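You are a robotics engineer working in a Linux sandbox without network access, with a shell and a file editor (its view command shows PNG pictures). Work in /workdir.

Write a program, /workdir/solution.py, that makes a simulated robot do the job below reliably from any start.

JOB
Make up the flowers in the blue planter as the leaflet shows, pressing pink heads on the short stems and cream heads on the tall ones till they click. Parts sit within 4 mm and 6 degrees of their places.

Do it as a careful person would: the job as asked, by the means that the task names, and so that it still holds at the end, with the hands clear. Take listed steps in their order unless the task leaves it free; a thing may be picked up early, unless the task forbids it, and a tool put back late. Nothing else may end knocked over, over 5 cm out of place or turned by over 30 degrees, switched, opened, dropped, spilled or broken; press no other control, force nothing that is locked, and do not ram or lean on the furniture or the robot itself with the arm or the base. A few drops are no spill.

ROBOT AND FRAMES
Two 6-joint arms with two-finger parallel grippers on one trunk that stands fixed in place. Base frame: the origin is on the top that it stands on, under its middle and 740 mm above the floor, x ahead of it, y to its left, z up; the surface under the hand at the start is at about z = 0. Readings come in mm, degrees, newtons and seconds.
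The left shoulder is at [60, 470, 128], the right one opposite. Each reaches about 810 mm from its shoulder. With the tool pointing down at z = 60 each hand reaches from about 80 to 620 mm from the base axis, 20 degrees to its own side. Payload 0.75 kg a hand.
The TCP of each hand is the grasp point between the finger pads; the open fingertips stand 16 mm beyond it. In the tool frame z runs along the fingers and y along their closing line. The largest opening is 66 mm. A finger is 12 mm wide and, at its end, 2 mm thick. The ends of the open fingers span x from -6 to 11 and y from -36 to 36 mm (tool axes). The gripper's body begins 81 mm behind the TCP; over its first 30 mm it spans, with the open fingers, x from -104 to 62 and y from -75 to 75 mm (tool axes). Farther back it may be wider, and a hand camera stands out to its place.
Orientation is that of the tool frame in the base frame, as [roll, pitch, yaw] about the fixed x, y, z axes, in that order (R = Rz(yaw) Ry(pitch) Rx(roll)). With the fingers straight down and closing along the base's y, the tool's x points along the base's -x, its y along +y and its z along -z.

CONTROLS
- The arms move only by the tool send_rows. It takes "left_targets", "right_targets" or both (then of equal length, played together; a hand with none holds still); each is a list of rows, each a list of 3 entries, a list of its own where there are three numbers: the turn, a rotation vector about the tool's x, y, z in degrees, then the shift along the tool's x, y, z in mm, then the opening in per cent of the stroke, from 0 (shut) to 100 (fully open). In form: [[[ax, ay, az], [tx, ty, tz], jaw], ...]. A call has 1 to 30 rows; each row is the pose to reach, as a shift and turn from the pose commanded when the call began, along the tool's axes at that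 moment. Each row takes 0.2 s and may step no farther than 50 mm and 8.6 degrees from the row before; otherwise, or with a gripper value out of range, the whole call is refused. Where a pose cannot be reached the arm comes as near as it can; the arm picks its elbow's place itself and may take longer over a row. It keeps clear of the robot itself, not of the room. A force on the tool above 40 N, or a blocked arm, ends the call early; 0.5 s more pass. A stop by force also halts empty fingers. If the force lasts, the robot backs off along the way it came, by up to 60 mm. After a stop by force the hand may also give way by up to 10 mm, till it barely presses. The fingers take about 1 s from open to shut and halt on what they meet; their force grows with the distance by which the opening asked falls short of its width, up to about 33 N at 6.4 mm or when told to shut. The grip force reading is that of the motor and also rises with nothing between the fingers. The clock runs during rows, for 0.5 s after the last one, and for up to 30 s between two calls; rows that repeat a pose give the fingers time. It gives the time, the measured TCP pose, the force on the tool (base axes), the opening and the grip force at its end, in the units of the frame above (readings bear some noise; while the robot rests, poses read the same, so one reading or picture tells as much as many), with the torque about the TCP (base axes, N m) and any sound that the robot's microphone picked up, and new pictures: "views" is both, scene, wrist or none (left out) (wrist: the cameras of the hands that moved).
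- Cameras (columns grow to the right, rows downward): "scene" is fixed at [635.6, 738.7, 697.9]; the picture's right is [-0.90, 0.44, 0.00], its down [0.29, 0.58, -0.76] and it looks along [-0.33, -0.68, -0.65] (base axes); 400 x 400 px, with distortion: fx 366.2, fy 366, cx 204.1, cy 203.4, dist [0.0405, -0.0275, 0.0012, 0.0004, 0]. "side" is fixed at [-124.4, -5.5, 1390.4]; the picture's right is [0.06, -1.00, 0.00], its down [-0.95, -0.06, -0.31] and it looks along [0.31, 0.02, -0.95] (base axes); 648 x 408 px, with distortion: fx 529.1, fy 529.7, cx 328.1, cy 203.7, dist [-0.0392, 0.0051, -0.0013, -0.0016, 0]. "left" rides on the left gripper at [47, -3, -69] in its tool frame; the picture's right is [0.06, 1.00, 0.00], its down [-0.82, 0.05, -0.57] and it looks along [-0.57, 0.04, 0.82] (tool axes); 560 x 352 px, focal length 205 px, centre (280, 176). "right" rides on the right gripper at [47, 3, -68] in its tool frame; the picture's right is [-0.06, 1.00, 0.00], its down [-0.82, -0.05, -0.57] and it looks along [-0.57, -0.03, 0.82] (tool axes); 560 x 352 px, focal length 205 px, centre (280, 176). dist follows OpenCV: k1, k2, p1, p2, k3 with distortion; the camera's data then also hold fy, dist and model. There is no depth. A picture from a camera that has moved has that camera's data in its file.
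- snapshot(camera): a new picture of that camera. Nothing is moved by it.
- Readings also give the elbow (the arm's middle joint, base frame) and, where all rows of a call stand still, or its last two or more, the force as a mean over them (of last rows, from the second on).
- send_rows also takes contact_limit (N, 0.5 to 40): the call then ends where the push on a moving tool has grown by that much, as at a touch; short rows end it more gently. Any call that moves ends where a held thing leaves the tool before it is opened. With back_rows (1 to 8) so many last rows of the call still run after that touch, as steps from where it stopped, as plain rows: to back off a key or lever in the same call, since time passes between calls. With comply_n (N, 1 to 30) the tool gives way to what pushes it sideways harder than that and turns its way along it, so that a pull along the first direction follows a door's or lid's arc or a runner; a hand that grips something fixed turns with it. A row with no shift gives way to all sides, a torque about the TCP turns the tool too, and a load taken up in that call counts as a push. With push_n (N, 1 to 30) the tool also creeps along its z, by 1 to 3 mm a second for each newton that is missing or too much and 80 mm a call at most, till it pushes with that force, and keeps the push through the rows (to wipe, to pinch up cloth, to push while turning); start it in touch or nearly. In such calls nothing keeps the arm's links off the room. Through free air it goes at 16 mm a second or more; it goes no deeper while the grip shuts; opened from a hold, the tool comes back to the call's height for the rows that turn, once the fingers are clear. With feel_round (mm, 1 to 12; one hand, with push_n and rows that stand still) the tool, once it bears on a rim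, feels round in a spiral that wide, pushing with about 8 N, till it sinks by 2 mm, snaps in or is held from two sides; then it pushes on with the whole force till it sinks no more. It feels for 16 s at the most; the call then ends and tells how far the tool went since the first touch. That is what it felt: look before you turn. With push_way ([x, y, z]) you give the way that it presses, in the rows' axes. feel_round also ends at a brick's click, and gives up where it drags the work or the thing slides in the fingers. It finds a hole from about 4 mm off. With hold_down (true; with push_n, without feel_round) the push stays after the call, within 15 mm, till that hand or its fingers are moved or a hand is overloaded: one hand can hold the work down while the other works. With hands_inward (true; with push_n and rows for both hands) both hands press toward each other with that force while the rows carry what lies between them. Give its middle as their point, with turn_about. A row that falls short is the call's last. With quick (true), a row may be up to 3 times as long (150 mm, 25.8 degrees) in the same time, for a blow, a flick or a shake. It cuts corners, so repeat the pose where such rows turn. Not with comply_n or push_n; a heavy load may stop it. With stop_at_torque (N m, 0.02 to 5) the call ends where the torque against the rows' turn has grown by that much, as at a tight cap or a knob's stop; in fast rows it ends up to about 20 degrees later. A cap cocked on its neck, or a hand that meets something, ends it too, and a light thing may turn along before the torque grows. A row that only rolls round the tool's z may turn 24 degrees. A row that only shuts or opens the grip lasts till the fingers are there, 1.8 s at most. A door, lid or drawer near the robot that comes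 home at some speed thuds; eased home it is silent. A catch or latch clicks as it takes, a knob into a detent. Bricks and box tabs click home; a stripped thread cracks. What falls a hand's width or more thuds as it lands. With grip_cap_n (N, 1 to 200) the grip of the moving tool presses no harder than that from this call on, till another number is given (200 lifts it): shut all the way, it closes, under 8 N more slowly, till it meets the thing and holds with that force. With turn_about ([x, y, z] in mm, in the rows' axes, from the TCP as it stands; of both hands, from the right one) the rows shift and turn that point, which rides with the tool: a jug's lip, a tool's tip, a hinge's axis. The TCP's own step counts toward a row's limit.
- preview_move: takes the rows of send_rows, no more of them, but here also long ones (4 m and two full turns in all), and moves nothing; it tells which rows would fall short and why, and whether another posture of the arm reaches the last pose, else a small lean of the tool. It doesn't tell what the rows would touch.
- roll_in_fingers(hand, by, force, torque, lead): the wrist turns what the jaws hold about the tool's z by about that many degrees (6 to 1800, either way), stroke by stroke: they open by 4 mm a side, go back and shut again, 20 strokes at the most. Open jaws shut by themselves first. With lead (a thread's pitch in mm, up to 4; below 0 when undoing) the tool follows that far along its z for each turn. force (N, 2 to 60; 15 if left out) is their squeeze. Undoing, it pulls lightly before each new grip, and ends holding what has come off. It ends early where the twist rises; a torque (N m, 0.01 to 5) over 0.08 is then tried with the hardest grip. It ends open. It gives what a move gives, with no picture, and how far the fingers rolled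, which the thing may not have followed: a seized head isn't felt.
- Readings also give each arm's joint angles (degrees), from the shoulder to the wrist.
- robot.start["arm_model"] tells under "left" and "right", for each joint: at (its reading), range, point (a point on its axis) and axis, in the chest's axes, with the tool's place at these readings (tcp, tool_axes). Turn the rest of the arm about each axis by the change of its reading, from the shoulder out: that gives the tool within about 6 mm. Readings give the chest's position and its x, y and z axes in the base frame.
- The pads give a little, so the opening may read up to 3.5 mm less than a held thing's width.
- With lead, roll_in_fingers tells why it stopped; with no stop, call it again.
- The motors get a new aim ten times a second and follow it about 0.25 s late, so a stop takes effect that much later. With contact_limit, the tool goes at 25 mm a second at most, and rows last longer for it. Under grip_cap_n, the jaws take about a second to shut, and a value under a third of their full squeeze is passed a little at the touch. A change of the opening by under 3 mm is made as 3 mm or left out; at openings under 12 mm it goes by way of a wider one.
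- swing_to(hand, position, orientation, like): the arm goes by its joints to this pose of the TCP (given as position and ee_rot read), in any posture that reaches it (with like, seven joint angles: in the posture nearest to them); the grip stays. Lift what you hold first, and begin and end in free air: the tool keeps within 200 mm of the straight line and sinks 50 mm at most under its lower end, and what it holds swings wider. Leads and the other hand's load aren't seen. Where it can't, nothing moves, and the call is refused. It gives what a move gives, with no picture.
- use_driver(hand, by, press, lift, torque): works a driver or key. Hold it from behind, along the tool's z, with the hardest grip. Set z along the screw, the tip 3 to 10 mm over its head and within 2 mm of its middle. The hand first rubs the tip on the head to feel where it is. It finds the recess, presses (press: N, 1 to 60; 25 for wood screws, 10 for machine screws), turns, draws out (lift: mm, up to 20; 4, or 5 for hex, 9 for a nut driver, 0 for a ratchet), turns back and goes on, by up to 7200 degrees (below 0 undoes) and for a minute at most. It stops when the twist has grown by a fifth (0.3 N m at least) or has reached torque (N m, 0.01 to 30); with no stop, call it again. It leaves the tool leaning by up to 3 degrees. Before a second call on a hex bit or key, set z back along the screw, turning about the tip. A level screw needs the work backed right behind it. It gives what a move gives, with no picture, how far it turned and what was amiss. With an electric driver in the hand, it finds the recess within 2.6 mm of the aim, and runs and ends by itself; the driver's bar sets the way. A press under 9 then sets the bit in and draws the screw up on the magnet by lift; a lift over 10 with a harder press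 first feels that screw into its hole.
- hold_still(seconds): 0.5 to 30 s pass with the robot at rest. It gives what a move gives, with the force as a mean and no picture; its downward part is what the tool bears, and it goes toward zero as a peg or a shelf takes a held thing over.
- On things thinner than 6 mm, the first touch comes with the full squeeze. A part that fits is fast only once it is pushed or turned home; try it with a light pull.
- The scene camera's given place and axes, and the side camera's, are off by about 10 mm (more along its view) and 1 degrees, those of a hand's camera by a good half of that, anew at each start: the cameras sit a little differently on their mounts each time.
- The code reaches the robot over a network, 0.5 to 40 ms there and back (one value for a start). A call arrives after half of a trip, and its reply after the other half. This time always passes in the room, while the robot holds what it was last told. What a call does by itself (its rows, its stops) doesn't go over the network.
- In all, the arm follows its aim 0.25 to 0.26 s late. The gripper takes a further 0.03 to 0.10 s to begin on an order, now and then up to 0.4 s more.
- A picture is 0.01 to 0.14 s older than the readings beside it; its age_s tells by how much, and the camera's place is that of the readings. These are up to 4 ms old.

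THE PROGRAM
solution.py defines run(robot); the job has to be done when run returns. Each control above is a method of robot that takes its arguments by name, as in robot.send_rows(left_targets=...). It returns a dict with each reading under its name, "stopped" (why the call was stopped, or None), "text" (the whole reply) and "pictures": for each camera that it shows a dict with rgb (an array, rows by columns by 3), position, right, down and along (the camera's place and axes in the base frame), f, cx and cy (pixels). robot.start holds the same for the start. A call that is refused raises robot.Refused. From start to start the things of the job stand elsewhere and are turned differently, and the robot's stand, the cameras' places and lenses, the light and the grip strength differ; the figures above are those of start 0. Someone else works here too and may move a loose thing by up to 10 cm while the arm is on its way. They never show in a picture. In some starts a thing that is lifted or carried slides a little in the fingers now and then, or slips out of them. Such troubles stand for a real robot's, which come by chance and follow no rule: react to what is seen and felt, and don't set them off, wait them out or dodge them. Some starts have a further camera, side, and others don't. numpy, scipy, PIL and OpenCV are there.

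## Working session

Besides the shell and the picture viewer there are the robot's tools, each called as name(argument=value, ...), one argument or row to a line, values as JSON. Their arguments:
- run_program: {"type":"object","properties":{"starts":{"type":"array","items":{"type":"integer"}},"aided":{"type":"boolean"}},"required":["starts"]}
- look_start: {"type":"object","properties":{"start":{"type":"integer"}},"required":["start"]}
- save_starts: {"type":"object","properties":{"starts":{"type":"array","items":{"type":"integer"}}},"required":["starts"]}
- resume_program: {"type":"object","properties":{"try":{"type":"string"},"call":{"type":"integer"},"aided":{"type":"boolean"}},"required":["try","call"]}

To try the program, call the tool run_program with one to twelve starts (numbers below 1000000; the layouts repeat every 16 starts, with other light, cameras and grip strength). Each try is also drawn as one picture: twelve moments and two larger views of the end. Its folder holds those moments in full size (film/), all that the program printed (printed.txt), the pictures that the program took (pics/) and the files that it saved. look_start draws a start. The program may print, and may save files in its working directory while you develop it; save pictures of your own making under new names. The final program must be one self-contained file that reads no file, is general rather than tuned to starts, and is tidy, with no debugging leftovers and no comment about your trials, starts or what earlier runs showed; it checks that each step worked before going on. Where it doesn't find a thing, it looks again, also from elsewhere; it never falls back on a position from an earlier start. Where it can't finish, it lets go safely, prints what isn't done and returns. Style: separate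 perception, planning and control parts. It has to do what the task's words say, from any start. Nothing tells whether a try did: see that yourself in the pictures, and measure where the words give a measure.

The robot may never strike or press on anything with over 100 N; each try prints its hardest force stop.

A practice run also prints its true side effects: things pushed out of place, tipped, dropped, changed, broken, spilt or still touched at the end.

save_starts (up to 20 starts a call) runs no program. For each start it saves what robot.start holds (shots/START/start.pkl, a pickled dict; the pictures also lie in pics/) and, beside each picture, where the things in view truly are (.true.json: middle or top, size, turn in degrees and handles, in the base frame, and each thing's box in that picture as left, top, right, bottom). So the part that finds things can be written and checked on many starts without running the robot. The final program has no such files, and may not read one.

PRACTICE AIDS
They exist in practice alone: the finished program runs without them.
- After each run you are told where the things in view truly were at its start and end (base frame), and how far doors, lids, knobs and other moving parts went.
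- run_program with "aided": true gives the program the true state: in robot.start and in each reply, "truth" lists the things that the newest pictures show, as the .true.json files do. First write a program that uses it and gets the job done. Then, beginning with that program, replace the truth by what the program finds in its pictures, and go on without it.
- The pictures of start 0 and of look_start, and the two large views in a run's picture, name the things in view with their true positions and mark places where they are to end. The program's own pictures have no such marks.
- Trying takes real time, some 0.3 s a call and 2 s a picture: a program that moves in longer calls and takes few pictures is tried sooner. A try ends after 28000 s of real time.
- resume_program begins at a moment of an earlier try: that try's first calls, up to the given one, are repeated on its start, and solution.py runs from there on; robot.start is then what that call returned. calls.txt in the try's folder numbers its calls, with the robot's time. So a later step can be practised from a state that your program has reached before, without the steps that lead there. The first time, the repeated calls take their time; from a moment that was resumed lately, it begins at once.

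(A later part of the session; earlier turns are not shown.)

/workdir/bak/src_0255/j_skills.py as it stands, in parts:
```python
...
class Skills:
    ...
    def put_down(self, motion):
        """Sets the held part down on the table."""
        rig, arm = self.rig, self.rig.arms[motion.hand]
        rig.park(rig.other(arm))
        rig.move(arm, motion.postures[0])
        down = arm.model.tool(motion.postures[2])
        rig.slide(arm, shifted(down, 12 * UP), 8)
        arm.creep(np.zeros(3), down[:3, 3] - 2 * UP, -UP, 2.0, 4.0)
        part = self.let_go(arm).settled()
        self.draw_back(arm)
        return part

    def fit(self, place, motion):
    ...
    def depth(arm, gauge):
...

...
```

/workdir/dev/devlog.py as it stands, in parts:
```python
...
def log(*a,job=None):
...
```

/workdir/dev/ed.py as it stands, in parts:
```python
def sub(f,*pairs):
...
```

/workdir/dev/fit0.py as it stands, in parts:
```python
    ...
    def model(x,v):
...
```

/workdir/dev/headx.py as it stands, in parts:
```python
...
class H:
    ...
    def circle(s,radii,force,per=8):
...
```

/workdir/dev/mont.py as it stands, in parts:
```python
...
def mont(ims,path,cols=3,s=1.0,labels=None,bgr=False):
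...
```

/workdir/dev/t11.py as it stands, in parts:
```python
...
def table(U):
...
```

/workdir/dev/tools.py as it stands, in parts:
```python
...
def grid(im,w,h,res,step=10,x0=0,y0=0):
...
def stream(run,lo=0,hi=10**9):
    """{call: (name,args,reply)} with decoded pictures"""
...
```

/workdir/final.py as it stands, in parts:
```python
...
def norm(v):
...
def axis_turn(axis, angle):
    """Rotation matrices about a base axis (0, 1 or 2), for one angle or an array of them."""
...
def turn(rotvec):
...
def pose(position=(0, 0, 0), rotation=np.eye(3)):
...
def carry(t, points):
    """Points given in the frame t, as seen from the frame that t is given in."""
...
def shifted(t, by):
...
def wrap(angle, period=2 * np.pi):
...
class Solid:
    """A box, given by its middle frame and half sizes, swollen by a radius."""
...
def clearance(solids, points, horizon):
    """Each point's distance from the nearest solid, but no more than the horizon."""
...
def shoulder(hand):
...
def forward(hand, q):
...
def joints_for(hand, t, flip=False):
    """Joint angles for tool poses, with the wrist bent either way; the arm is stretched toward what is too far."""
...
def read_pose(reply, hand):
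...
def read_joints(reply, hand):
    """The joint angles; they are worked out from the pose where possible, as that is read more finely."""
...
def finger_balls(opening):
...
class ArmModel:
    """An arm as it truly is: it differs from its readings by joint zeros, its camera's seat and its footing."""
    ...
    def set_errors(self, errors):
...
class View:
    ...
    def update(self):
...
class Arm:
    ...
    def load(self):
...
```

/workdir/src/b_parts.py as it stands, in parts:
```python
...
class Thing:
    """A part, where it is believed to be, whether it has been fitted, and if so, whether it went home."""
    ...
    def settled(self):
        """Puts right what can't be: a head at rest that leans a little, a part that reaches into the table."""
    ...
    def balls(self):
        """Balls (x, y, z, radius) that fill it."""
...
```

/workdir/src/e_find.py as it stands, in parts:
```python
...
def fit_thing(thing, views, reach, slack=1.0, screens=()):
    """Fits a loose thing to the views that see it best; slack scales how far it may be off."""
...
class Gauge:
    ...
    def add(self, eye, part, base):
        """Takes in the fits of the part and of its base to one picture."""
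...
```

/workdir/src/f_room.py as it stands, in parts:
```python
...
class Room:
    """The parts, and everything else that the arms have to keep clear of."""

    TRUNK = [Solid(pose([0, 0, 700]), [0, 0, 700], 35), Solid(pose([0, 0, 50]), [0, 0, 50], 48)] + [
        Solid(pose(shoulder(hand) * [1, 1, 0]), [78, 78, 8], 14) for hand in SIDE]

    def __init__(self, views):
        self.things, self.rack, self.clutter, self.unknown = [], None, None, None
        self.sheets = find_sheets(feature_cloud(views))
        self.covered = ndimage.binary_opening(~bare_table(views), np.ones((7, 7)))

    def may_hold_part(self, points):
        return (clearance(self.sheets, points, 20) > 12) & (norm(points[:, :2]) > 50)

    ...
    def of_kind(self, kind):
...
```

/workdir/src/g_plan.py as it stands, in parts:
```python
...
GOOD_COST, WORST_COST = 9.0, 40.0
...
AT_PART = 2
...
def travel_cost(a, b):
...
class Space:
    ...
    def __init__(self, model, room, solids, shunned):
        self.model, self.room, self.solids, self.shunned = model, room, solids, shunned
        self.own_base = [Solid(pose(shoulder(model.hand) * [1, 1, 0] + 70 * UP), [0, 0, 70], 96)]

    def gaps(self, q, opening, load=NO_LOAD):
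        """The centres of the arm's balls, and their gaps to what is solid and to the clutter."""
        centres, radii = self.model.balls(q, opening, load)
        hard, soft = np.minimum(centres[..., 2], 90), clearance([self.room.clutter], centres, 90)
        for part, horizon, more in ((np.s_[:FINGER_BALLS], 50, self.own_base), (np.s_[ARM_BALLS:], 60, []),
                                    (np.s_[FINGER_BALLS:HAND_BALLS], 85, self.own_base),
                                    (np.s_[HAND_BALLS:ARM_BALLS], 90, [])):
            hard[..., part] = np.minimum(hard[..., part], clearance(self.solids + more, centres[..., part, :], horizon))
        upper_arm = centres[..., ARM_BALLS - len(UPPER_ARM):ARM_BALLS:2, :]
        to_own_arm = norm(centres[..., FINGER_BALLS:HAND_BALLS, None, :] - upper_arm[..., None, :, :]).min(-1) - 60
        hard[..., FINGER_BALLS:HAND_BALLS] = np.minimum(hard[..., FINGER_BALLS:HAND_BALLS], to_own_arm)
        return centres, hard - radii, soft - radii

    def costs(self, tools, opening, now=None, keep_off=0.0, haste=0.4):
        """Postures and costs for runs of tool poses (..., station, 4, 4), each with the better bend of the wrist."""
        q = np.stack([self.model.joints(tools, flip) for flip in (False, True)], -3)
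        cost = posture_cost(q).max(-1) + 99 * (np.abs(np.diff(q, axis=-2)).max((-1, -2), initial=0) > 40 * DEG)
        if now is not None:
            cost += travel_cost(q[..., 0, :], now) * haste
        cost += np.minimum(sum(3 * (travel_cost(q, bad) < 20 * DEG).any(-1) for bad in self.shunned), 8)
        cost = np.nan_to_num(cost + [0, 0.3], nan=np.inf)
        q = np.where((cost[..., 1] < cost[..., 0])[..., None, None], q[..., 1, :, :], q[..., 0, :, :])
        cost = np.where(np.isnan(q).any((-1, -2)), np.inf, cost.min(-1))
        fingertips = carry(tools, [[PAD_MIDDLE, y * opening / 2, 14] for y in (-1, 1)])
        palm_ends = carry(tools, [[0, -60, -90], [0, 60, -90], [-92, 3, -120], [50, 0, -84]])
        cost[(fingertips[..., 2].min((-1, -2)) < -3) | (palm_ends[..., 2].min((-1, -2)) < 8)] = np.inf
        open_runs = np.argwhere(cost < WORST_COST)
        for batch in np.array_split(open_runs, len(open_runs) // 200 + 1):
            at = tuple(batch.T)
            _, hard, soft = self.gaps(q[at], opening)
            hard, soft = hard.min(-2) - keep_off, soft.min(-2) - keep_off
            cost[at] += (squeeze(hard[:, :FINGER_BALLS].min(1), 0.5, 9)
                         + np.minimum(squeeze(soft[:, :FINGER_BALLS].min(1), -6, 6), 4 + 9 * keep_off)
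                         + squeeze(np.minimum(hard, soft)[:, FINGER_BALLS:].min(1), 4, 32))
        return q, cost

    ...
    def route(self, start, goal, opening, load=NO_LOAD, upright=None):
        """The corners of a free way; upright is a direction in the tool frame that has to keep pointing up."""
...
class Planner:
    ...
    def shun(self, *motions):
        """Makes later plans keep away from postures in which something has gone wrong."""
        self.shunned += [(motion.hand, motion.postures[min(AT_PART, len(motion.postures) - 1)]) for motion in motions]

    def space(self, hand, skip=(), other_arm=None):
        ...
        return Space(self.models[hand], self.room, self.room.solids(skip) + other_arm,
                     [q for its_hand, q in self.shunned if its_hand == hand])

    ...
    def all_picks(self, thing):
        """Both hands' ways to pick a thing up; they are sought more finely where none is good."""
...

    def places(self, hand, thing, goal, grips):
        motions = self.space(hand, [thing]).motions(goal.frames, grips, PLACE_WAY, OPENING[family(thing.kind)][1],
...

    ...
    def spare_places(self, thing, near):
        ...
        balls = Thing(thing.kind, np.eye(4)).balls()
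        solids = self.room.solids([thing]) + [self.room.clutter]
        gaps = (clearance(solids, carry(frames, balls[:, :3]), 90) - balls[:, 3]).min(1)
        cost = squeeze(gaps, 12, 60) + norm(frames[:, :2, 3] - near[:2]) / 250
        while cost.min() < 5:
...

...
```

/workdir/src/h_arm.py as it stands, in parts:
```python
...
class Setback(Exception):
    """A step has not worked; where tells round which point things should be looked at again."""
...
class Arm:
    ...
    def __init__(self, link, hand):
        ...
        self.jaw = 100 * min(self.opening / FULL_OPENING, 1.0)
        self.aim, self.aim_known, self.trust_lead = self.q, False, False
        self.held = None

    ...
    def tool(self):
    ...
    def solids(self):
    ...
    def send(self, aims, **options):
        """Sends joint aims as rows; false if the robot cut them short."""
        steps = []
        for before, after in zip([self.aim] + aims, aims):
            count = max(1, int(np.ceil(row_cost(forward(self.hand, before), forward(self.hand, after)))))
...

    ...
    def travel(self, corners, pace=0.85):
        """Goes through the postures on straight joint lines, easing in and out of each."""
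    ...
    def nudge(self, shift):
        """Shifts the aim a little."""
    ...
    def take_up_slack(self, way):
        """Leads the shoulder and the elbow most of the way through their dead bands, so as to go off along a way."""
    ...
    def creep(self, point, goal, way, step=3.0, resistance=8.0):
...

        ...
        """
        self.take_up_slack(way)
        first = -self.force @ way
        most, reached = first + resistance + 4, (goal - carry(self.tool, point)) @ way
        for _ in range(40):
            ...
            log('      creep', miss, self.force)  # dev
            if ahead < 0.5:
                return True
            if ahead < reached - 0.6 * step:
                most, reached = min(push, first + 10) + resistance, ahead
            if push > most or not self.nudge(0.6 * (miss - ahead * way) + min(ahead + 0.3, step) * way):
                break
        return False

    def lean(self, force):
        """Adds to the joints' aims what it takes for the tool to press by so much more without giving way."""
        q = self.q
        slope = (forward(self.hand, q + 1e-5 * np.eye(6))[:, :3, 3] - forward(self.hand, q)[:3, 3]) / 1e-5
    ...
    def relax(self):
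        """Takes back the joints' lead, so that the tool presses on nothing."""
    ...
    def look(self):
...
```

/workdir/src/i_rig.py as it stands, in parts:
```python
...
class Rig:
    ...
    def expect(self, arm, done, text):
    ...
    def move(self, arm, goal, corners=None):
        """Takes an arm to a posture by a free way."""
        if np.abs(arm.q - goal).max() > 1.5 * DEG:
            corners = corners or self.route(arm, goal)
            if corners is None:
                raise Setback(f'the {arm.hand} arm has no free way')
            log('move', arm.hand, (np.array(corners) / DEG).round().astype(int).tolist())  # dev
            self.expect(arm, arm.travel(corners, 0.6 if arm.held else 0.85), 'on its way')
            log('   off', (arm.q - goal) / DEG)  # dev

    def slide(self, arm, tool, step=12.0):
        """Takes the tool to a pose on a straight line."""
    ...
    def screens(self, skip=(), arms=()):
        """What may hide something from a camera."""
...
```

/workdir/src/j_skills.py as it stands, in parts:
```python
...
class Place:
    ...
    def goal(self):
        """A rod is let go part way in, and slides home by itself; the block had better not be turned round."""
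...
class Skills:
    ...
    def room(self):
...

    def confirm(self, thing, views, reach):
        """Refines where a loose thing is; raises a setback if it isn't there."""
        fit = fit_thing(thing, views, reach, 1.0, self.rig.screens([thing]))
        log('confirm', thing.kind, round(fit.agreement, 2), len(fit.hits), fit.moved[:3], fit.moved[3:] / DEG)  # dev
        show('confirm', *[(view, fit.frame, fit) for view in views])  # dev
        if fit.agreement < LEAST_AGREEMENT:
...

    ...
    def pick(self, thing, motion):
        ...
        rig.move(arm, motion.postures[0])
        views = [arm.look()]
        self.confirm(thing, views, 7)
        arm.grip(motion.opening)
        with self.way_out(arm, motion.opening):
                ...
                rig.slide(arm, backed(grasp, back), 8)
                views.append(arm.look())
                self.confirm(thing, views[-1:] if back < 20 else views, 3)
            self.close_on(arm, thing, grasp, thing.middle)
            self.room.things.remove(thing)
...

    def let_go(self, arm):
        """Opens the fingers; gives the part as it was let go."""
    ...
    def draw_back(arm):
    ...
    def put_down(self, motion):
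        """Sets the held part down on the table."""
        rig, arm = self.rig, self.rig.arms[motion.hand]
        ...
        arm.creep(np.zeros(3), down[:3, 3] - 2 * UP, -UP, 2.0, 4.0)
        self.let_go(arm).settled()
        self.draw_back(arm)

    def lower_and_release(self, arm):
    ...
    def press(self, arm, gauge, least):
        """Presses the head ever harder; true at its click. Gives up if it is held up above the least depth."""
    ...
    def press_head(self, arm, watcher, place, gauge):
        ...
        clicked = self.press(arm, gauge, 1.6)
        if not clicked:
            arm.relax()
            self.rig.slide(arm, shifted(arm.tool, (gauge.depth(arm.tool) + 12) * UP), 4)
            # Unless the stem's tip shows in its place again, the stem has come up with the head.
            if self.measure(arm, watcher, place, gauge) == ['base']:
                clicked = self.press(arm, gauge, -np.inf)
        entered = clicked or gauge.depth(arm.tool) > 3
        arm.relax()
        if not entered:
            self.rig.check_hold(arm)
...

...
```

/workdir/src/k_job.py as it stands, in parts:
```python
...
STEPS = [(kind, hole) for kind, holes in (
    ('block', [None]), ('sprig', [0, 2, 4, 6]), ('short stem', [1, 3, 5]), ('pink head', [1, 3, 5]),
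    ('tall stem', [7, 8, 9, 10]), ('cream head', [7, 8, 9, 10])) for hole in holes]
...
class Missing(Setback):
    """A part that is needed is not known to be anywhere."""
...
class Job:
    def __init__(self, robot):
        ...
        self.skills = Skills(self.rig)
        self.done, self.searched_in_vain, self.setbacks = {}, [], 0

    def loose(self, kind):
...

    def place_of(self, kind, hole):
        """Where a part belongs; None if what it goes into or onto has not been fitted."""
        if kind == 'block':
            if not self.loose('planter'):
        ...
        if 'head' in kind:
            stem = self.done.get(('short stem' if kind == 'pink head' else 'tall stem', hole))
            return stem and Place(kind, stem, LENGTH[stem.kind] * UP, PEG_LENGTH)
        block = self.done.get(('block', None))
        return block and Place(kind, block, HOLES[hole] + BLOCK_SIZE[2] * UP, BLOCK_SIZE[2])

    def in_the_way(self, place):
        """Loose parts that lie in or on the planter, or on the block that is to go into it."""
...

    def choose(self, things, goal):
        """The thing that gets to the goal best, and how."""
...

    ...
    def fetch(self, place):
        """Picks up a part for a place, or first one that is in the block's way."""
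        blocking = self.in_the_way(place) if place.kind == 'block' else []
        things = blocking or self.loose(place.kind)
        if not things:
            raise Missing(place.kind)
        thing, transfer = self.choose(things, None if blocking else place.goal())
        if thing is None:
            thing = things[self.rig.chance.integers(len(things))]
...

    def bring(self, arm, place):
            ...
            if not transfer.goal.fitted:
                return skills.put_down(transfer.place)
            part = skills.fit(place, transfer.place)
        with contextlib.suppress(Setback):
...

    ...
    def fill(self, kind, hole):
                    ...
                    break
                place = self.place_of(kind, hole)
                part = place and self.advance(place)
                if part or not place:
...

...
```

```bash
cd /workdir/dev; cat > t40.py <<'E'
from tools import *
for run,c in (('029_start2',245),('029_start12',1226),('029_start2',147)):
    S=stream(run,c-3,c); rep={}
    for k in sorted(S):
        if k<c: rep.update(S[k][2])
    n,k,d=S[c]; h='left'; T0=read_pose(rep,h); q=read_joints(rep,h)
    m=ArmModel.__new__(ArmModel); m.hand=h; m.given_mount=np.eye(4); m.set_errors(0*m.SPREAD)
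    print(run,c,[v for x,v in d.items() if 'out of reach' in x])
    for i,r in enumerate(k['left_targets']):
        T=T0@pose(r[1],turn(np.array(r[0])*DEG)); qs=[joints_for(h,T,f) for f in (0,1)]; q=min(qs,key=lambda a:np.abs(wrap(a-q)).max()); C,R=m.balls(q,66); g=norm(C[:,:2])-R; j=g.argmin()
        if i>7: print('  row',i+1,(q/DEG).round(),g[j].round(),j,C[j].round())
P=pickle.load(open('/workdir/shots/2/start.pkl','rb'))['pictures']['scene']; im=P['rgb'].copy()
im=cv2.resize(im,None,fx=2.5,fy=2.5)
for z in range(0,700,50):
    p=np.array([0,0,z])-np.array(P['position']); x,y,dd=p@P['right'],p@P['down'],p@P['along']
    cv2.circle(im,(int(2.5*(P['cx']+P['f']*x/dd)),int(2.5*(P['cy']+P['f']*y/dd))),3,(255,0,0),-1)
mont([im],'/workdir/v/a.png',1,.8)
E
python t40.py | cut -c1-260
```

```text
029_start2 245 ["row 18 (row 18: the arm would meet the robot's body; short by 14.0 mm and 3.0 degrees)"]
  row 9 [ -95.  -22.   96.   24.   74. -126.] 137.0 48 [ 97. 118. 425.]
  row 10 [-102.  -21.   96.   25.   73. -134.] 114.0 48 [ 62. 113. 428.]
  row 11 [-109.  -21.   96.   27.   72. -142.] 92.0 4 [ 42.  83. 371.]
  row 12 [-115.  -20.   96.   28.   71. -150.] 82.0 4 [  3.  83. 375.]
  row 13 [-120.  -20.   95.   29.   70. -155.] 88.0 4 [-24.  86. 377.]
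  row 14 [-122.  -19.   95.   30.   70. -158.] 94.0 4 [-38.  88. 378.]
  row 15 [-123.  -18.   95.   31.   69. -157.] 88.0 2 [-40.  80. 372.]
  row 16 [-123.  -14.   95.   34.   66. -156.] 77.0 0 [-48.  63. 360.]
  row 17 [-124.   -9.   94.   38.   63. -154.] 74.0 0 [-66.  38. 344.]
  row 18 [-125.   -4.   93.   41.   60. -153.] 84.0 36 [-85.  41. 358.]
  row 19 [-126.    0.   93.   45.   58. -151.] 96.0 44 [-105.   39.  359.]
  row 20 [-127.    5.   92.   48.   55. -150.] 98.0 73 [-62. 117. 346.]
  row 21 [-127.    8.   92.   50.   53. -149.] 92.0 73 [-73. 103. 333.]
  row 22 [-127.    9.   92.   52.   52. -149.] 91.0 73 [-79.  96. 326.]
029_start12 1226 ["row 11 (row 11: the arm would meet the robot's body; short by 35.0 mm and 3.0 degrees)"]
  row 9 [-130.   10.   57.   57.  103.  150.] 72.0 4 [-26.  69. 432.]
  row 10 [-129.   16.   54.   58.  103.  149.] 59.0 4 [-40.  46. 411.]
  row 11 [-129.   21.   51.   60.  103.  149.] 57.0 4 [-54.  24. 387.]
  row 12 [-129.   27.   48.   61.  103.  148.] 64.0 2 [-65.   7. 359.]
  row 13 [-129.   33.   45.   63.  103.  147.] 73.0 0 [-75.  -7. 329.]
  row 14 [-129.   37.   43.   64.  103.  146.] 81.0 0 [-81. -19. 309.]
  row 15 [-129.   39.   42.   64.  103.  146.] 86.0 0 [-84. -24. 298.]
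029_start2 147 ["row 24 (row 24: the arm can't take that pose from this posture; short by 4.0 mm and 1.0 degrees)"]
  row 9 [ -9. -13.  88.  40.  54.   3.] 427.0 94 [ 37. 473. 430.]
  row 10 [-11. -11.  86.  44.  50.   3.] 427.0 94 [ 48. 472. 431.]
  row 11 [-14.  -9.  85.  48.  46.   3.] 426.0 94 [ 58. 471. 431.]
  row 12 [-16.  -7.  84.  53.  42.   3.] 425.0 94 [ 67. 468. 431.]
  row 13 [-19.  -5.  82.  57.  39.   3.] 423.0 94 [ 76. 464. 431.]
  row 14 [-21.  -3.  81.  61.  35.   3.] 419.0 81 [168. 427. 447.]
  row 15 [-24.  -2.  80.  65.  31.   4.] 414.0 81 [175. 419. 445.]
  row 16 [-26.   0.  79.  69.  28.   4.] 408.0 82 [215. 393. 450.]
  row 17 [-29.   2.  77.  73.  24.   4.] 401.0 82 [220. 382. 447.]
  row 18 [-31.   4.  76.  78.  20.   4.] 393.0 82 [224. 370. 443.]
  row 19 [-34.   6.  75.  82.  17.   4.] 385.0 82 [227. 359. 440.]
  row 20 [-36.   7.  74.  86.  13.   4.] 376.0 82 [230. 346. 436.]
  row 21 [-38.   9.  72.  90.  10.   4.] 366.0 83 [261. 311. 437.]
  row 22 [-41.  11.  71.  95.   6.   3.] 355.0 83 [261. 297. 433.]
  row 23 [-43.  12.  70. 101.   3.   1.] 341.0 73 [370.  61. 443.]
  row 24 [-45.  14.  69.  86.  -1.  20.] 322.0 73 [354.  43. 428.]
  row 25 [-48.  16.  68. 102.  -4.   8.] 304.0 73 [337.  27. 413.]
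  row 26 [-50.  17.  66. 107.  -7.   7.] 286.0 73 [319.  13. 397.]
  row 27 [-52.  19.  65. 111. -11.   7.] 268.0 73 [302.   1. 381.]
  row 28 [-55.  21.  64. 115. -14.   7.] 251.0 73 [284. -10. 365.]
  row 29 [-57.  23.  63. 119. -18.   7.] 233.0 73 [267. -19. 348.]
  row 30 [-59.  24.  62. 124. -21.   7.] 217.0 73 [249. -27. 331.]
```

View /workdir/v/a.png

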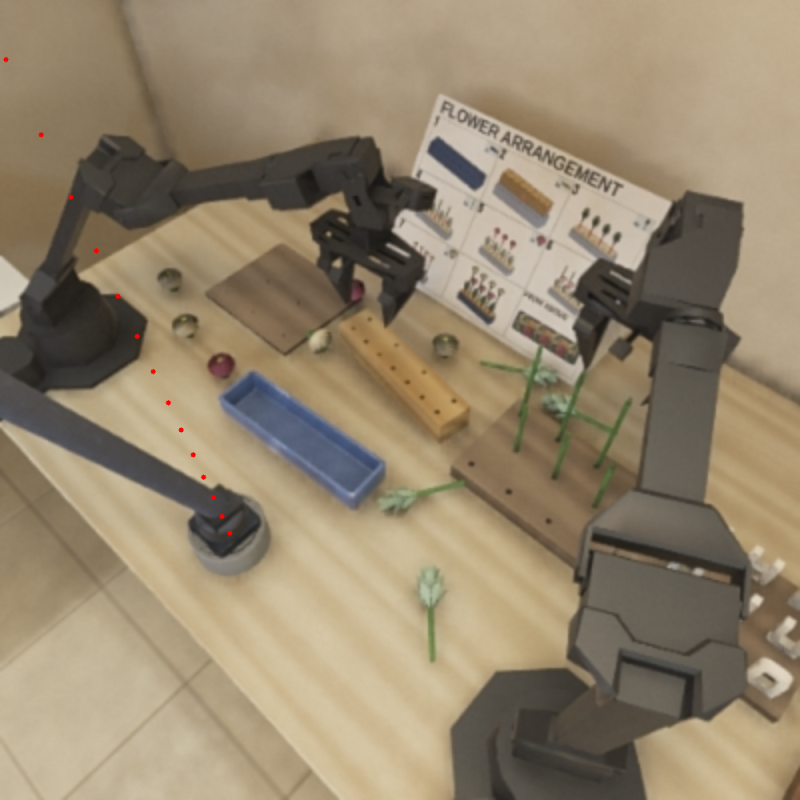

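```bash
cd /workdir/dev; cat > t41.py <<'E'
from tools import *
ims=[]
for s in (2,12,0,5,7,9,10,15):
    P=pickle.load(open(f'/workdir/shots/{s}/start.pkl','rb'))['pictures']['scene']
    xs=np.arange(-450,150,2.);zs=np.arange(800,-20,-2.)
    W=np.stack(np.broadcast_arrays(xs[None],0.,zs[:,None]),-1)-np.array(P['position'])
    x,y,d=W@P['right'],W@P['down'],W@P['along']; x,y=x/d,y/d; r=x*x+y*y; k=P.get('dist',[0]*5); g=1+k[0]*r+k[1]*r*r
    im=cv2.remap(P['rgb'],(P['cx']+P['f']*x*g).astype(np.float32),(P['cy']+P['f']*y*g).astype(np.float32),cv2.INTER_CUBIC)
    im=grid(im,600,820,2,100,-150,390); cv2.putText(im,str(s)+str(np.round(P['position'])),(30,14),0,.4,(0,255,255)); ims.append(im)
mont(ims,'/workdir/v/a.png',4,1.1)
E
python t41.py
```

```text
(no output)
```

View /workdir/v/a.png

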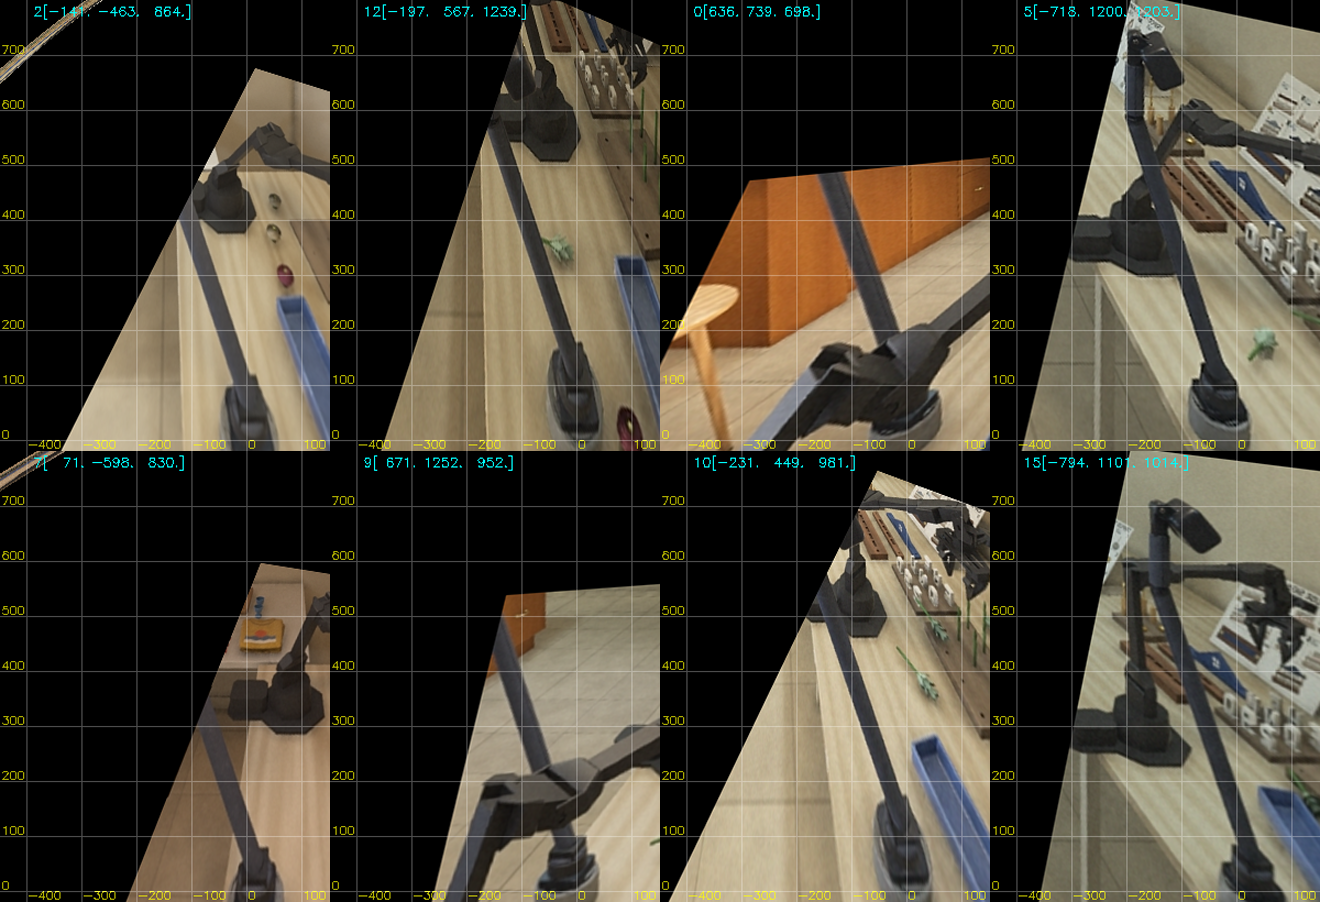

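```bash
cd /workdir/dev; python - <<'E'
from ed import *
sub('f_room.py','''    TRUNK = [Solid(pose([0, 0, 700]), [0, 0, 700], 35), Solid(pose([0, 0, 50]), [0, 0, 50], 48)] + [
        Solid(pose(shoulder(hand) * [1, 1, 0]), [78, 78, 8], 14) for hand in SIDE]
''','''    # The robot's own post, which leans back, with its foot and its head, and the plates under the arms.
    TRUNK = [Solid(pose([-78, 0, 310], axis_turn(1, -18 * DEG)), [0, 0, 270], 26),
             Solid(pose([0, 0, 20]), [0, 0, 35], 47), Solid(pose([-125, 0, 650]), [45, 20, 50], 30),
             *(Solid(pose(shoulder(hand) * [1, 1, 0]), [78, 78, 8], 14) for hand in SIDE)]
''')
sub('g_plan.py','''        self.own_base = [Solid(pose(shoulder(model.hand) * [1, 1, 0] + 70 * UP), [0, 0, 70], 96)]
''','''        self.body = room.TRUNK[:3] + [Solid(pose(shoulder(model.hand) * [1, 1, 0] + 70 * UP), [0, 0, 70], 88)]
''','''        for part, horizon, more in ((np.s_[:FINGER_BALLS], 50, self.own_base), (np.s_[ARM_BALLS:], 60, []),
                                    (np.s_[FINGER_BALLS:HAND_BALLS], 85, self.own_base),
                                    (np.s_[HAND_BALLS:ARM_BALLS], 90, [])):
            hard[..., part] = np.minimum(hard[..., part], clearance(self.solids + more, centres[..., part, :], horizon))
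''','''        for part, horizon in ((np.s_[:FINGER_BALLS], 50), (np.s_[FINGER_BALLS:HAND_BALLS], 85),
                              (np.s_[HAND_BALLS:ARM_BALLS], 90), (np.s_[ARM_BALLS:], 60)):
            hard[..., part] = np.minimum(hard[..., part], clearance(self.solids, centres[..., part, :], horizon))
''','''        return centres, hard - radii, soft - radii
''','''        hard -= radii
        # The robot keeps its hand off its body by its own readings; that limit needs little margin.
        as_read = carry(forward(self.model.hand, q), np.vstack([finger_balls(opening), PALM])[:, :3])
        to_body = clearance(self.body, as_read, 80) - radii[:HAND_BALLS] - 13
        hard[..., :HAND_BALLS] = np.minimum(hard[..., :HAND_BALLS], 2.5 * to_body)
        return centres, hard, soft - radii
''','''        cost += np.minimum(sum(3 * (travel_cost(q, bad) < 20 * DEG).any(-1) for bad in self.shunned), 8)
''','''        for bad in self.shunned:
            alike = (np.abs((tools * bad)[..., :3, 1:3].sum(-2)) > np.cos(20 * DEG)).all(-1)
            cost += 3 * (alike & (norm(tools[..., :3, 3] - bad[:3, 3]) < 30)).any(-1)[..., None]
''','''        """Makes later plans keep away from postures in which something has gone wrong."""
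        self.shunned += [(motion.hand, motion.postures[min(AT_PART, len(motion.postures) - 1)]) for motion in motions]
''','''        """Makes later plans keep away from tool poses in which something has gone wrong."""
        for motion in motions:
            self.shunned.append((motion.hand, self.models[motion.hand].tool(motion.postures[:AT_PART + 1][-1])))
''','''[q for its_hand, q in self.shunned''','''[tool for its_hand, tool in self.shunned''',
'''    def places(self, hand, thing, goal, grips):''','''    def pick_cost(self, thing, gone=(), added=()):
        """What the best pick of a thing costs, with some things taken out of the room and others added."""
        present = self.room.things
        self.room.things = [other for other in present if other not in gone] + list(added)
        try:
            return min((pick.cost for pick in self.all_picks(thing)), default=WORST_COST)
        finally:
            self.room.things = present

    def places(self, hand, thing, goal, grips):''',
'''        solids = self.room.solids([thing]) + [self.room.clutter]
''','''        solids = self.room.solids([thing]) + [self.room.clutter]
        solids += [Solid(planter.frame, PLANTER_SIZE / 2, 40) for planter in self.room.of_kind('planter')]
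''')
sub('h_arm.py','''        self.aim, self.aim_known, self.trust_lead = self.q, False, False
''','''        self.aim, self.aim_known, self.trust_lead, self.creeping = self.q, False, False, False
''','''        steps = []
        for before, after''','''        steps, self.creeping = [], False
        for before, after''','''        self.take_up_slack(way)
        first = -self.force @ way
''','''        if not self.creeping:
            self.take_up_slack(way)
        first = -self.force @ way
''','''            if ahead < 0.5:
                return True
            if ahead < reached - 0.6 * step:
                most, reached = min(push, first + 10) + resistance, ahead
            if push > most or not self.nudge(0.6 * (miss - ahead * way) + min(ahead + 0.3, step) * way):
                break
        return False
''','''            if ahead < 0.5:
                self.creeping = True
                return True
            if ahead < reached - 0.6 * step:
                most, reached = min(push, first + 10) + resistance, ahead
            aside = miss - ahead * way
            pace = step * max(1 / (1 + (norm(aside) / step) ** 4), 0.3)
            if push > most or not self.nudge(0.6 * aside + min(ahead + 0.3, pace) * way):
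                break
        return False
''')
sub('i_rig.py','''        """Takes an arm to a posture by a free way."""
        if np.abs(arm.q - goal).max() > 1.5 * DEG:
            corners = corners or self.route(arm, goal)
            if corners is None:
                raise Setback(f'the {arm.hand} arm has no free way')
            log('move', arm.hand, (np.array(corners) / DEG).round().astype(int).tolist())  # dev
            self.expect(arm, arm.travel(corners, 0.6 if arm.held else 0.85), 'on its way')
            log('   off', (arm.q - goal) / DEG)  # dev
''','''        """Takes an arm to a posture by a free way; it goes on where a row merely falls short."""
        for tries_left in (2, 1, 0):
            if np.abs(arm.q - goal).max() < 1.5 * DEG:
                return
            corners = corners or self.route(arm, goal)
            if corners is None:
                raise Setback(f'the {arm.hand} arm has no free way')
            log('move', arm.hand, (np.array(corners) / DEG).round().astype(int).tolist())  # dev
            done, corners = arm.travel(corners, 0.6 if arm.held else 0.85), None
            log('   off', (arm.q - goal) / DEG)  # dev
            self.expect(arm, done or tries_left and not self.link.reply['stopped'], 'on its way')
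            if done:
                return
''')
sub('j_skills.py','''    def confirm(self, thing, views, reach):
        """Refines where a loose thing is; raises a setback if it isn't there."""
        fit = fit_thing(thing, views, reach, 1.0, self.rig.screens([thing]))
''','''    def confirm(self, arm, thing, reach):
        """Refines where a loose thing is, by the camera of the hand that goes for it; a setback if it isn't there."""
        fit = fit_thing(thing, [arm.look()], reach, 1.0, self.rig.screens([thing]))
''',"*[(view, fit.frame, fit) for view in views])  # dev","*[(view, fit.frame, fit) for view in fit.views])  # dev",
'''        views = [arm.look()]
        self.confirm(thing, views, 7)
''','''        self.confirm(arm, thing, 7)
''','''                views.append(arm.look())
                self.confirm(thing, views[-1:] if back < 20 else views, 3)
''','''                self.confirm(arm, thing, 4)
''','''        self.let_go(arm).settled()
        self.draw_back(arm)
''','''        part = self.let_go(arm).settled()
        self.draw_back(arm)
        return part
''','''        """Sets the held part down on the table."""''','''        """Sets the held part down on the table; gives the part."""''',
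'''        if not clicked:
            arm.relax()
            self.rig.slide(arm, shifted(arm.tool, (gauge.depth(arm.tool) + 12) * UP), 4)
''','''        if not clicked:
            before = gauge.depth(arm.tool)
            arm.relax()
            if gauge.depth(arm.tool) > before + 1.5:
                clicked = self.press(arm, gauge, 1.6)
        if not clicked:
            arm.relax()
            self.rig.slide(arm, shifted(arm.tool, (gauge.depth(arm.tool) + 14) * UP), 4)
''')
sub('k_job.py','''        self.done, self.searched_in_vain, self.setbacks = {}, [], 0
''','''        self.done, self.within_reach, self.searched_in_vain, self.setbacks = {}, set(), [], 0
''','''    def place_of(self, kind, hole):
        """Where a part belongs; None if what it goes into or onto has not been fitted."""
''','''    def place_of(self, kind, hole, done):
        """Where a part belongs; None if what it goes into or onto is not among the steps done."""
''',"stem = self.done.get(('short stem' if","stem = done.get(('short stem' if","""        block = self.done.get(('block', None))
        return block and""","""        block = done.get(('block', None))
        return block and""","place = self.place_of(kind, hole)\n","place = self.place_of(kind, hole, self.done)\n",
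'''    def choose(self, things, goal):''','''    def hemmed_in(self):
        """Loose parts that would be much harder to take in their turn, when more stands in the planter."""
        planner, planned, hemmed = self.rig.planner, dict(self.done), []
        for kind, steps in itertools.groupby(STEPS, lambda step: step[0]):
            for step in steps:
                planned[step] = planned.get(step) or Thing(kind, self.place_of(*step, planned).frame)
            gone = [thing for earlier, _ in planned for thing in self.loose(earlier)]
            added = [part for part in planned.values() if part and not part.fitted]
            for thing in self.loose(kind):
                if thing not in self.within_reach:
                    later = planner.pick_cost(thing, gone, added)
                    if later > GOOD_COST / 2 and later > planner.pick_cost(thing) + 3:
                        hemmed.append(thing)
                    else:
                        self.within_reach.add(thing)
        return hemmed

    def choose(self, things, goal):''',
'''        """Picks up a part for a place, or first one that is in the block's way."""
        blocking = self.in_the_way(place) if place.kind == 'block' else []
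        things = blocking or self.loose(place.kind)
        if not things:
            raise Missing(place.kind)
        thing, transfer = self.choose(things, None if blocking else place.goal())
''','''        """Picks up a part for a place, or first one that has to be moved to a spare place."""
        urgent = self.in_the_way(place) if place.kind == 'block' else self.hemmed_in()
        things = [thing for thing in urgent if thing.kind != place.kind] or urgent or self.loose(place.kind)
        if not things:
            raise Missing(place.kind)
        thing, transfer = self.choose(things, place.goal() if things[0].kind == place.kind else None)
        self.within_reach.update(things if thing is None else [thing])
''','''                return skills.put_down(transfer.place)
''','''                return self.within_reach.add(skills.put_down(transfer.place))
''')
s=open('devlog.py').read()
s=s.replace("""cpu={time.process_time():.0f}\"""","""cpu={time.process_time():.0f} mb={__import__('resource').getrusage(0).ru_maxrss//1024}\"""")
open('devlog.py','w').write(s)
s=open('t29.py').read()
s=s.replace("job.done={}","job.done={}; job.within_reach=set()").replace("job.place_of(kind,k)","job.place_of(kind,k,job.done)").replace("        th,tr=job.choose(job.loose(kind),place.goal())","""        urgent=job.hemmed_in() if kind!='block' else []
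        for b in [u for u in urgent if u.kind!=kind]:
            th,tr=job.choose([b],None); out.append(f'early {b.kind}:{tr.cost:.0f}' if tr else 'early:FAIL'); job.within_reach.add(b)
            if tr: b.frame=tr.goal.frames[0]
        urgent=[u for u in urgent if u.kind==kind]; out+=['!']*bool(urgent)
        th,tr=job.choose(urgent or job.loose(kind),place.goal())""")
open('t29.py','w').write(s)
E
(OMP_NUM_THREADS=1 python t29.py 0 1 2 3 4 5 6 7 > /tmp/t29a.txt 2>&1 & OMP_NUM_THREADS=1 python t29.py 8 9 10 11 12 13 14 15 > /tmp/t29b.txt 2>&1; wait); cat /tmp/t29a.txt /tmp/t29b.txt
```

```text
0 bl:l2 sp:r1 sp:l2 sp:r6 sp:r9(7) sh:r1 sh:r1 sh:r0 pi:l0 pi:l0 pi:l1 ta:r1 ta:r1 ta:r1 ta:r1 cr:l0 cr:l0 cr:l1 cr:l1 t 26
1 bl:l2 sp:l2 sp:r2 sp:rH5 sp:r40(38) sh:r1 sh:r1 sh:r1 pi:l0 pi:l0 pi:l1 ta:l2 ta:r1 ta:r1 ta:r1 cr:l0 cr:l1 cr:l1 cr:l1 t 23
2 bl:l2 sp:r2 sp:r2 sp:r4 sp:r7 sh:r1 sh:r1 sh:r0 pi:l0 pi:l1 pi:l1 ta:r1 ta:r1 ta:r1 ta:r0 cr:l0 cr:l0 cr:l1 cr:r3 t 23
3 away:12 bl:l3 sp:r0 sp:l2 sp:r3 sp:rH7 sh:r0 sh:r1 sh:r1 pi:l1 pi:l1 pi:l2 ta:r0 ta:r0 ta:r1 ta:r1 cr:l1 cr:l1 cr:l1 cr:rH6 t 39
4 bl:l1 sp:l1 sp:l2 sp:r4 sp:rH21(14) sh:l1 sh:l1 sh:l1 pi:l0 pi:l1 pi:l1 ta:l1 ta:l1 ta:l1 ta:r2 cr:l0 cr:l0 cr:l0 cr:l1 t 26
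5 bl:l1 sp:l1 sp:r3 sp:r4 sp:rH5 sh:l1 sh:l1 sh:r2 pi:l0 pi:l1 pi:l1 ta:l1 ta:l2 ta:r2 ta:r2 cr:l0 cr:l0 cr:l0 cr:l1 t 23
6 bl:l1 sp:r1 sp:l5 sp:rH7 sp:rH9 sh:r0 sh:r1 sh:r1 pi:l1 pi:l1 pi:l1 ta:r0 ta:r1 ta:r1 ta:l1 cr:l1 cr:l0 cr:l1 cr:l4 t 27
7 bl:l2 sp:l1 sp:r1 sp:r1 sp:r5 sh:r1 sh:r1 sh:r1 pi:l0 pi:l0 pi:l1 ta:l2 ta:r1 ta:r1 ta:r1 cr:l0 cr:l1 cr:l1 cr:l2 t 30
8 bl:l2 sp:l1 sp:r2 sp:r3 sp:r3 sh:r1 sh:r1 sh:r0 pi:l0 pi:l0 pi:l1 ta:r1 ta:r1 ta:r1 ta:r0 cr:l0 cr:l1 cr:l1 cr:r1 t 17
9 bl:l2 sp:l1 sp:r1 sp:r2 sp:r2 sh:l1 sh:r1 sh:r1 pi:l0 pi:l1 pi:l1 ta:l1 ta:r2 ta:r1 ta:r1 cr:l0 cr:l0 cr:l1 cr:l1 t 17
10 bl:l3 sp:r1 sp:r2 sp:r3 sp:r7 sh:r0 sh:r0 sh:r1 pi:l1 pi:l0 pi:l1 ta:r0 ta:r0 ta:r1 ta:r1 cr:l1 cr:l1 cr:l1 cr:l1 t 21
11 bl:r3 sp:l1 sp:r1 sp:l3 sp:r6 sh:r1 sh:r1 sh:r0 pi:l0 pi:l1 pi:l1 ta:r1 ta:r1 ta:r1 ta:r0 cr:l0 cr:l1 cr:l1 cr:l2 t 21
12 away:7 bl:r2 early pink head:6 sp:l1 sp:r1 sp:r1 sp:r3 sh:r0 sh:r0 sh:r0 pi:l0 pi:r1 pi:r1 ta:r1 ta:r0 ta:r0 ta:r0 cr:l0 cr:l1 cr:l1 cr:lH9 t 39
13 bl:l1 sp:l1 sp:r1 sp:r2 sp:rH6 sh:r1 sh:r1 sh:r1 pi:l0 pi:l0 pi:l0 ta:r1 ta:r1 ta:r1 ta:r1 cr:l0 cr:l0 cr:l1 cr:l1 t 26
14 bl:l2 sp:l2 sp:r2 sp:r5 sp:rH11 sh:l1 sh:r1 sh:r1 pi:l0 pi:l0 pi:l1 ta:l1 ta:r1 ta:r1 ta:r1 cr:l0 cr:l0 cr:l1 cr:lH9 t 24
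15 bl:r3 sp:r1 sp:rH7 sp:rH9 sp:rH10 sh:r0 sh:r0 sh:r1 pi:r2 pi:l1 pi:l1 ta:r0 ta:r0 ta:r0 ta:r1 cr:l5 cr:l3 cr:l1 cr:l11 t 31
```

```bash
cd /workdir; ls; ls src dev bak runs | head -150; wc -l src/*.py
```

```text
bak
dev
final.py
pics
runs
shots
solution.py
src
start0
up.py
v
bak:
src_0208
src_0255
src_0324

dev:
__pycache__
ba0.py
basic.py
build.py
devlog.py
ed.py
fit0.py
fit1.py
headx.py
kin.py
mont.py
pics.py
plot.py
pp.py
rooms
sh.py
sm.sh
survey_opt.py
t1.py
t10.py
t11.py
t12.py
t13.py
t14.py
t15.py
t16.py
t17.py
t18.py
t19.py
t2.py
t20.py
t21.py
t22.py
t23.py
t24.py
t25.py
t26.py
t27.py
t28.py
t29.py
t3.py
t30.py
t31.py
t32.py
t33.py
t34.py
t35.py
t36.py
t37.py
t38.py
t39.py
t4.py
t40.py
t41.py
t5.py
t6.py
t7.py
t8.py
t9.py
tools.py
xp.py
xq.py

runs:
002_start1
003_start0
004_start0
004_start16
005_start0
006_start0
007_start0
008_start0
009_start0
010_start0
011_start0
012_start0
013_start0
014_start0
015_start0
015_start1
015_start2
015_start3
015_start4
015_start5
015_start6
015_start7
016_start10
016_start11
016_start12
016_start13
016_start14
016_start15
016_start8
016_start9
017_start0
018_start0
019_start0
020_start0
021_start0
022_start0
023_start0
024_start0
025_start0
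026_start0
027_start0
028_start0
028_start3
028_start6
028_start9
029_start12
029_start2

src:
__pycache__
a_geom.py
b_parts.py
c_calib.py
d_fit.py
e_find.py
f_room.py
g_plan.py
h_arm.py
header.txt
i_rig.py
j_skills.py
k_job.py
   297 src/a_geom.py
   128 src/b_parts.py
   176 src/c_calib.py
   190 src/d_fit.py
   320 src/e_find.py
   204 src/f_room.py
   417 src/g_plan.py
   219 src/h_arm.py
   174 src/i_rig.py
   343 src/j_skills.py
   245 src/k_job.py
  2713 total
```

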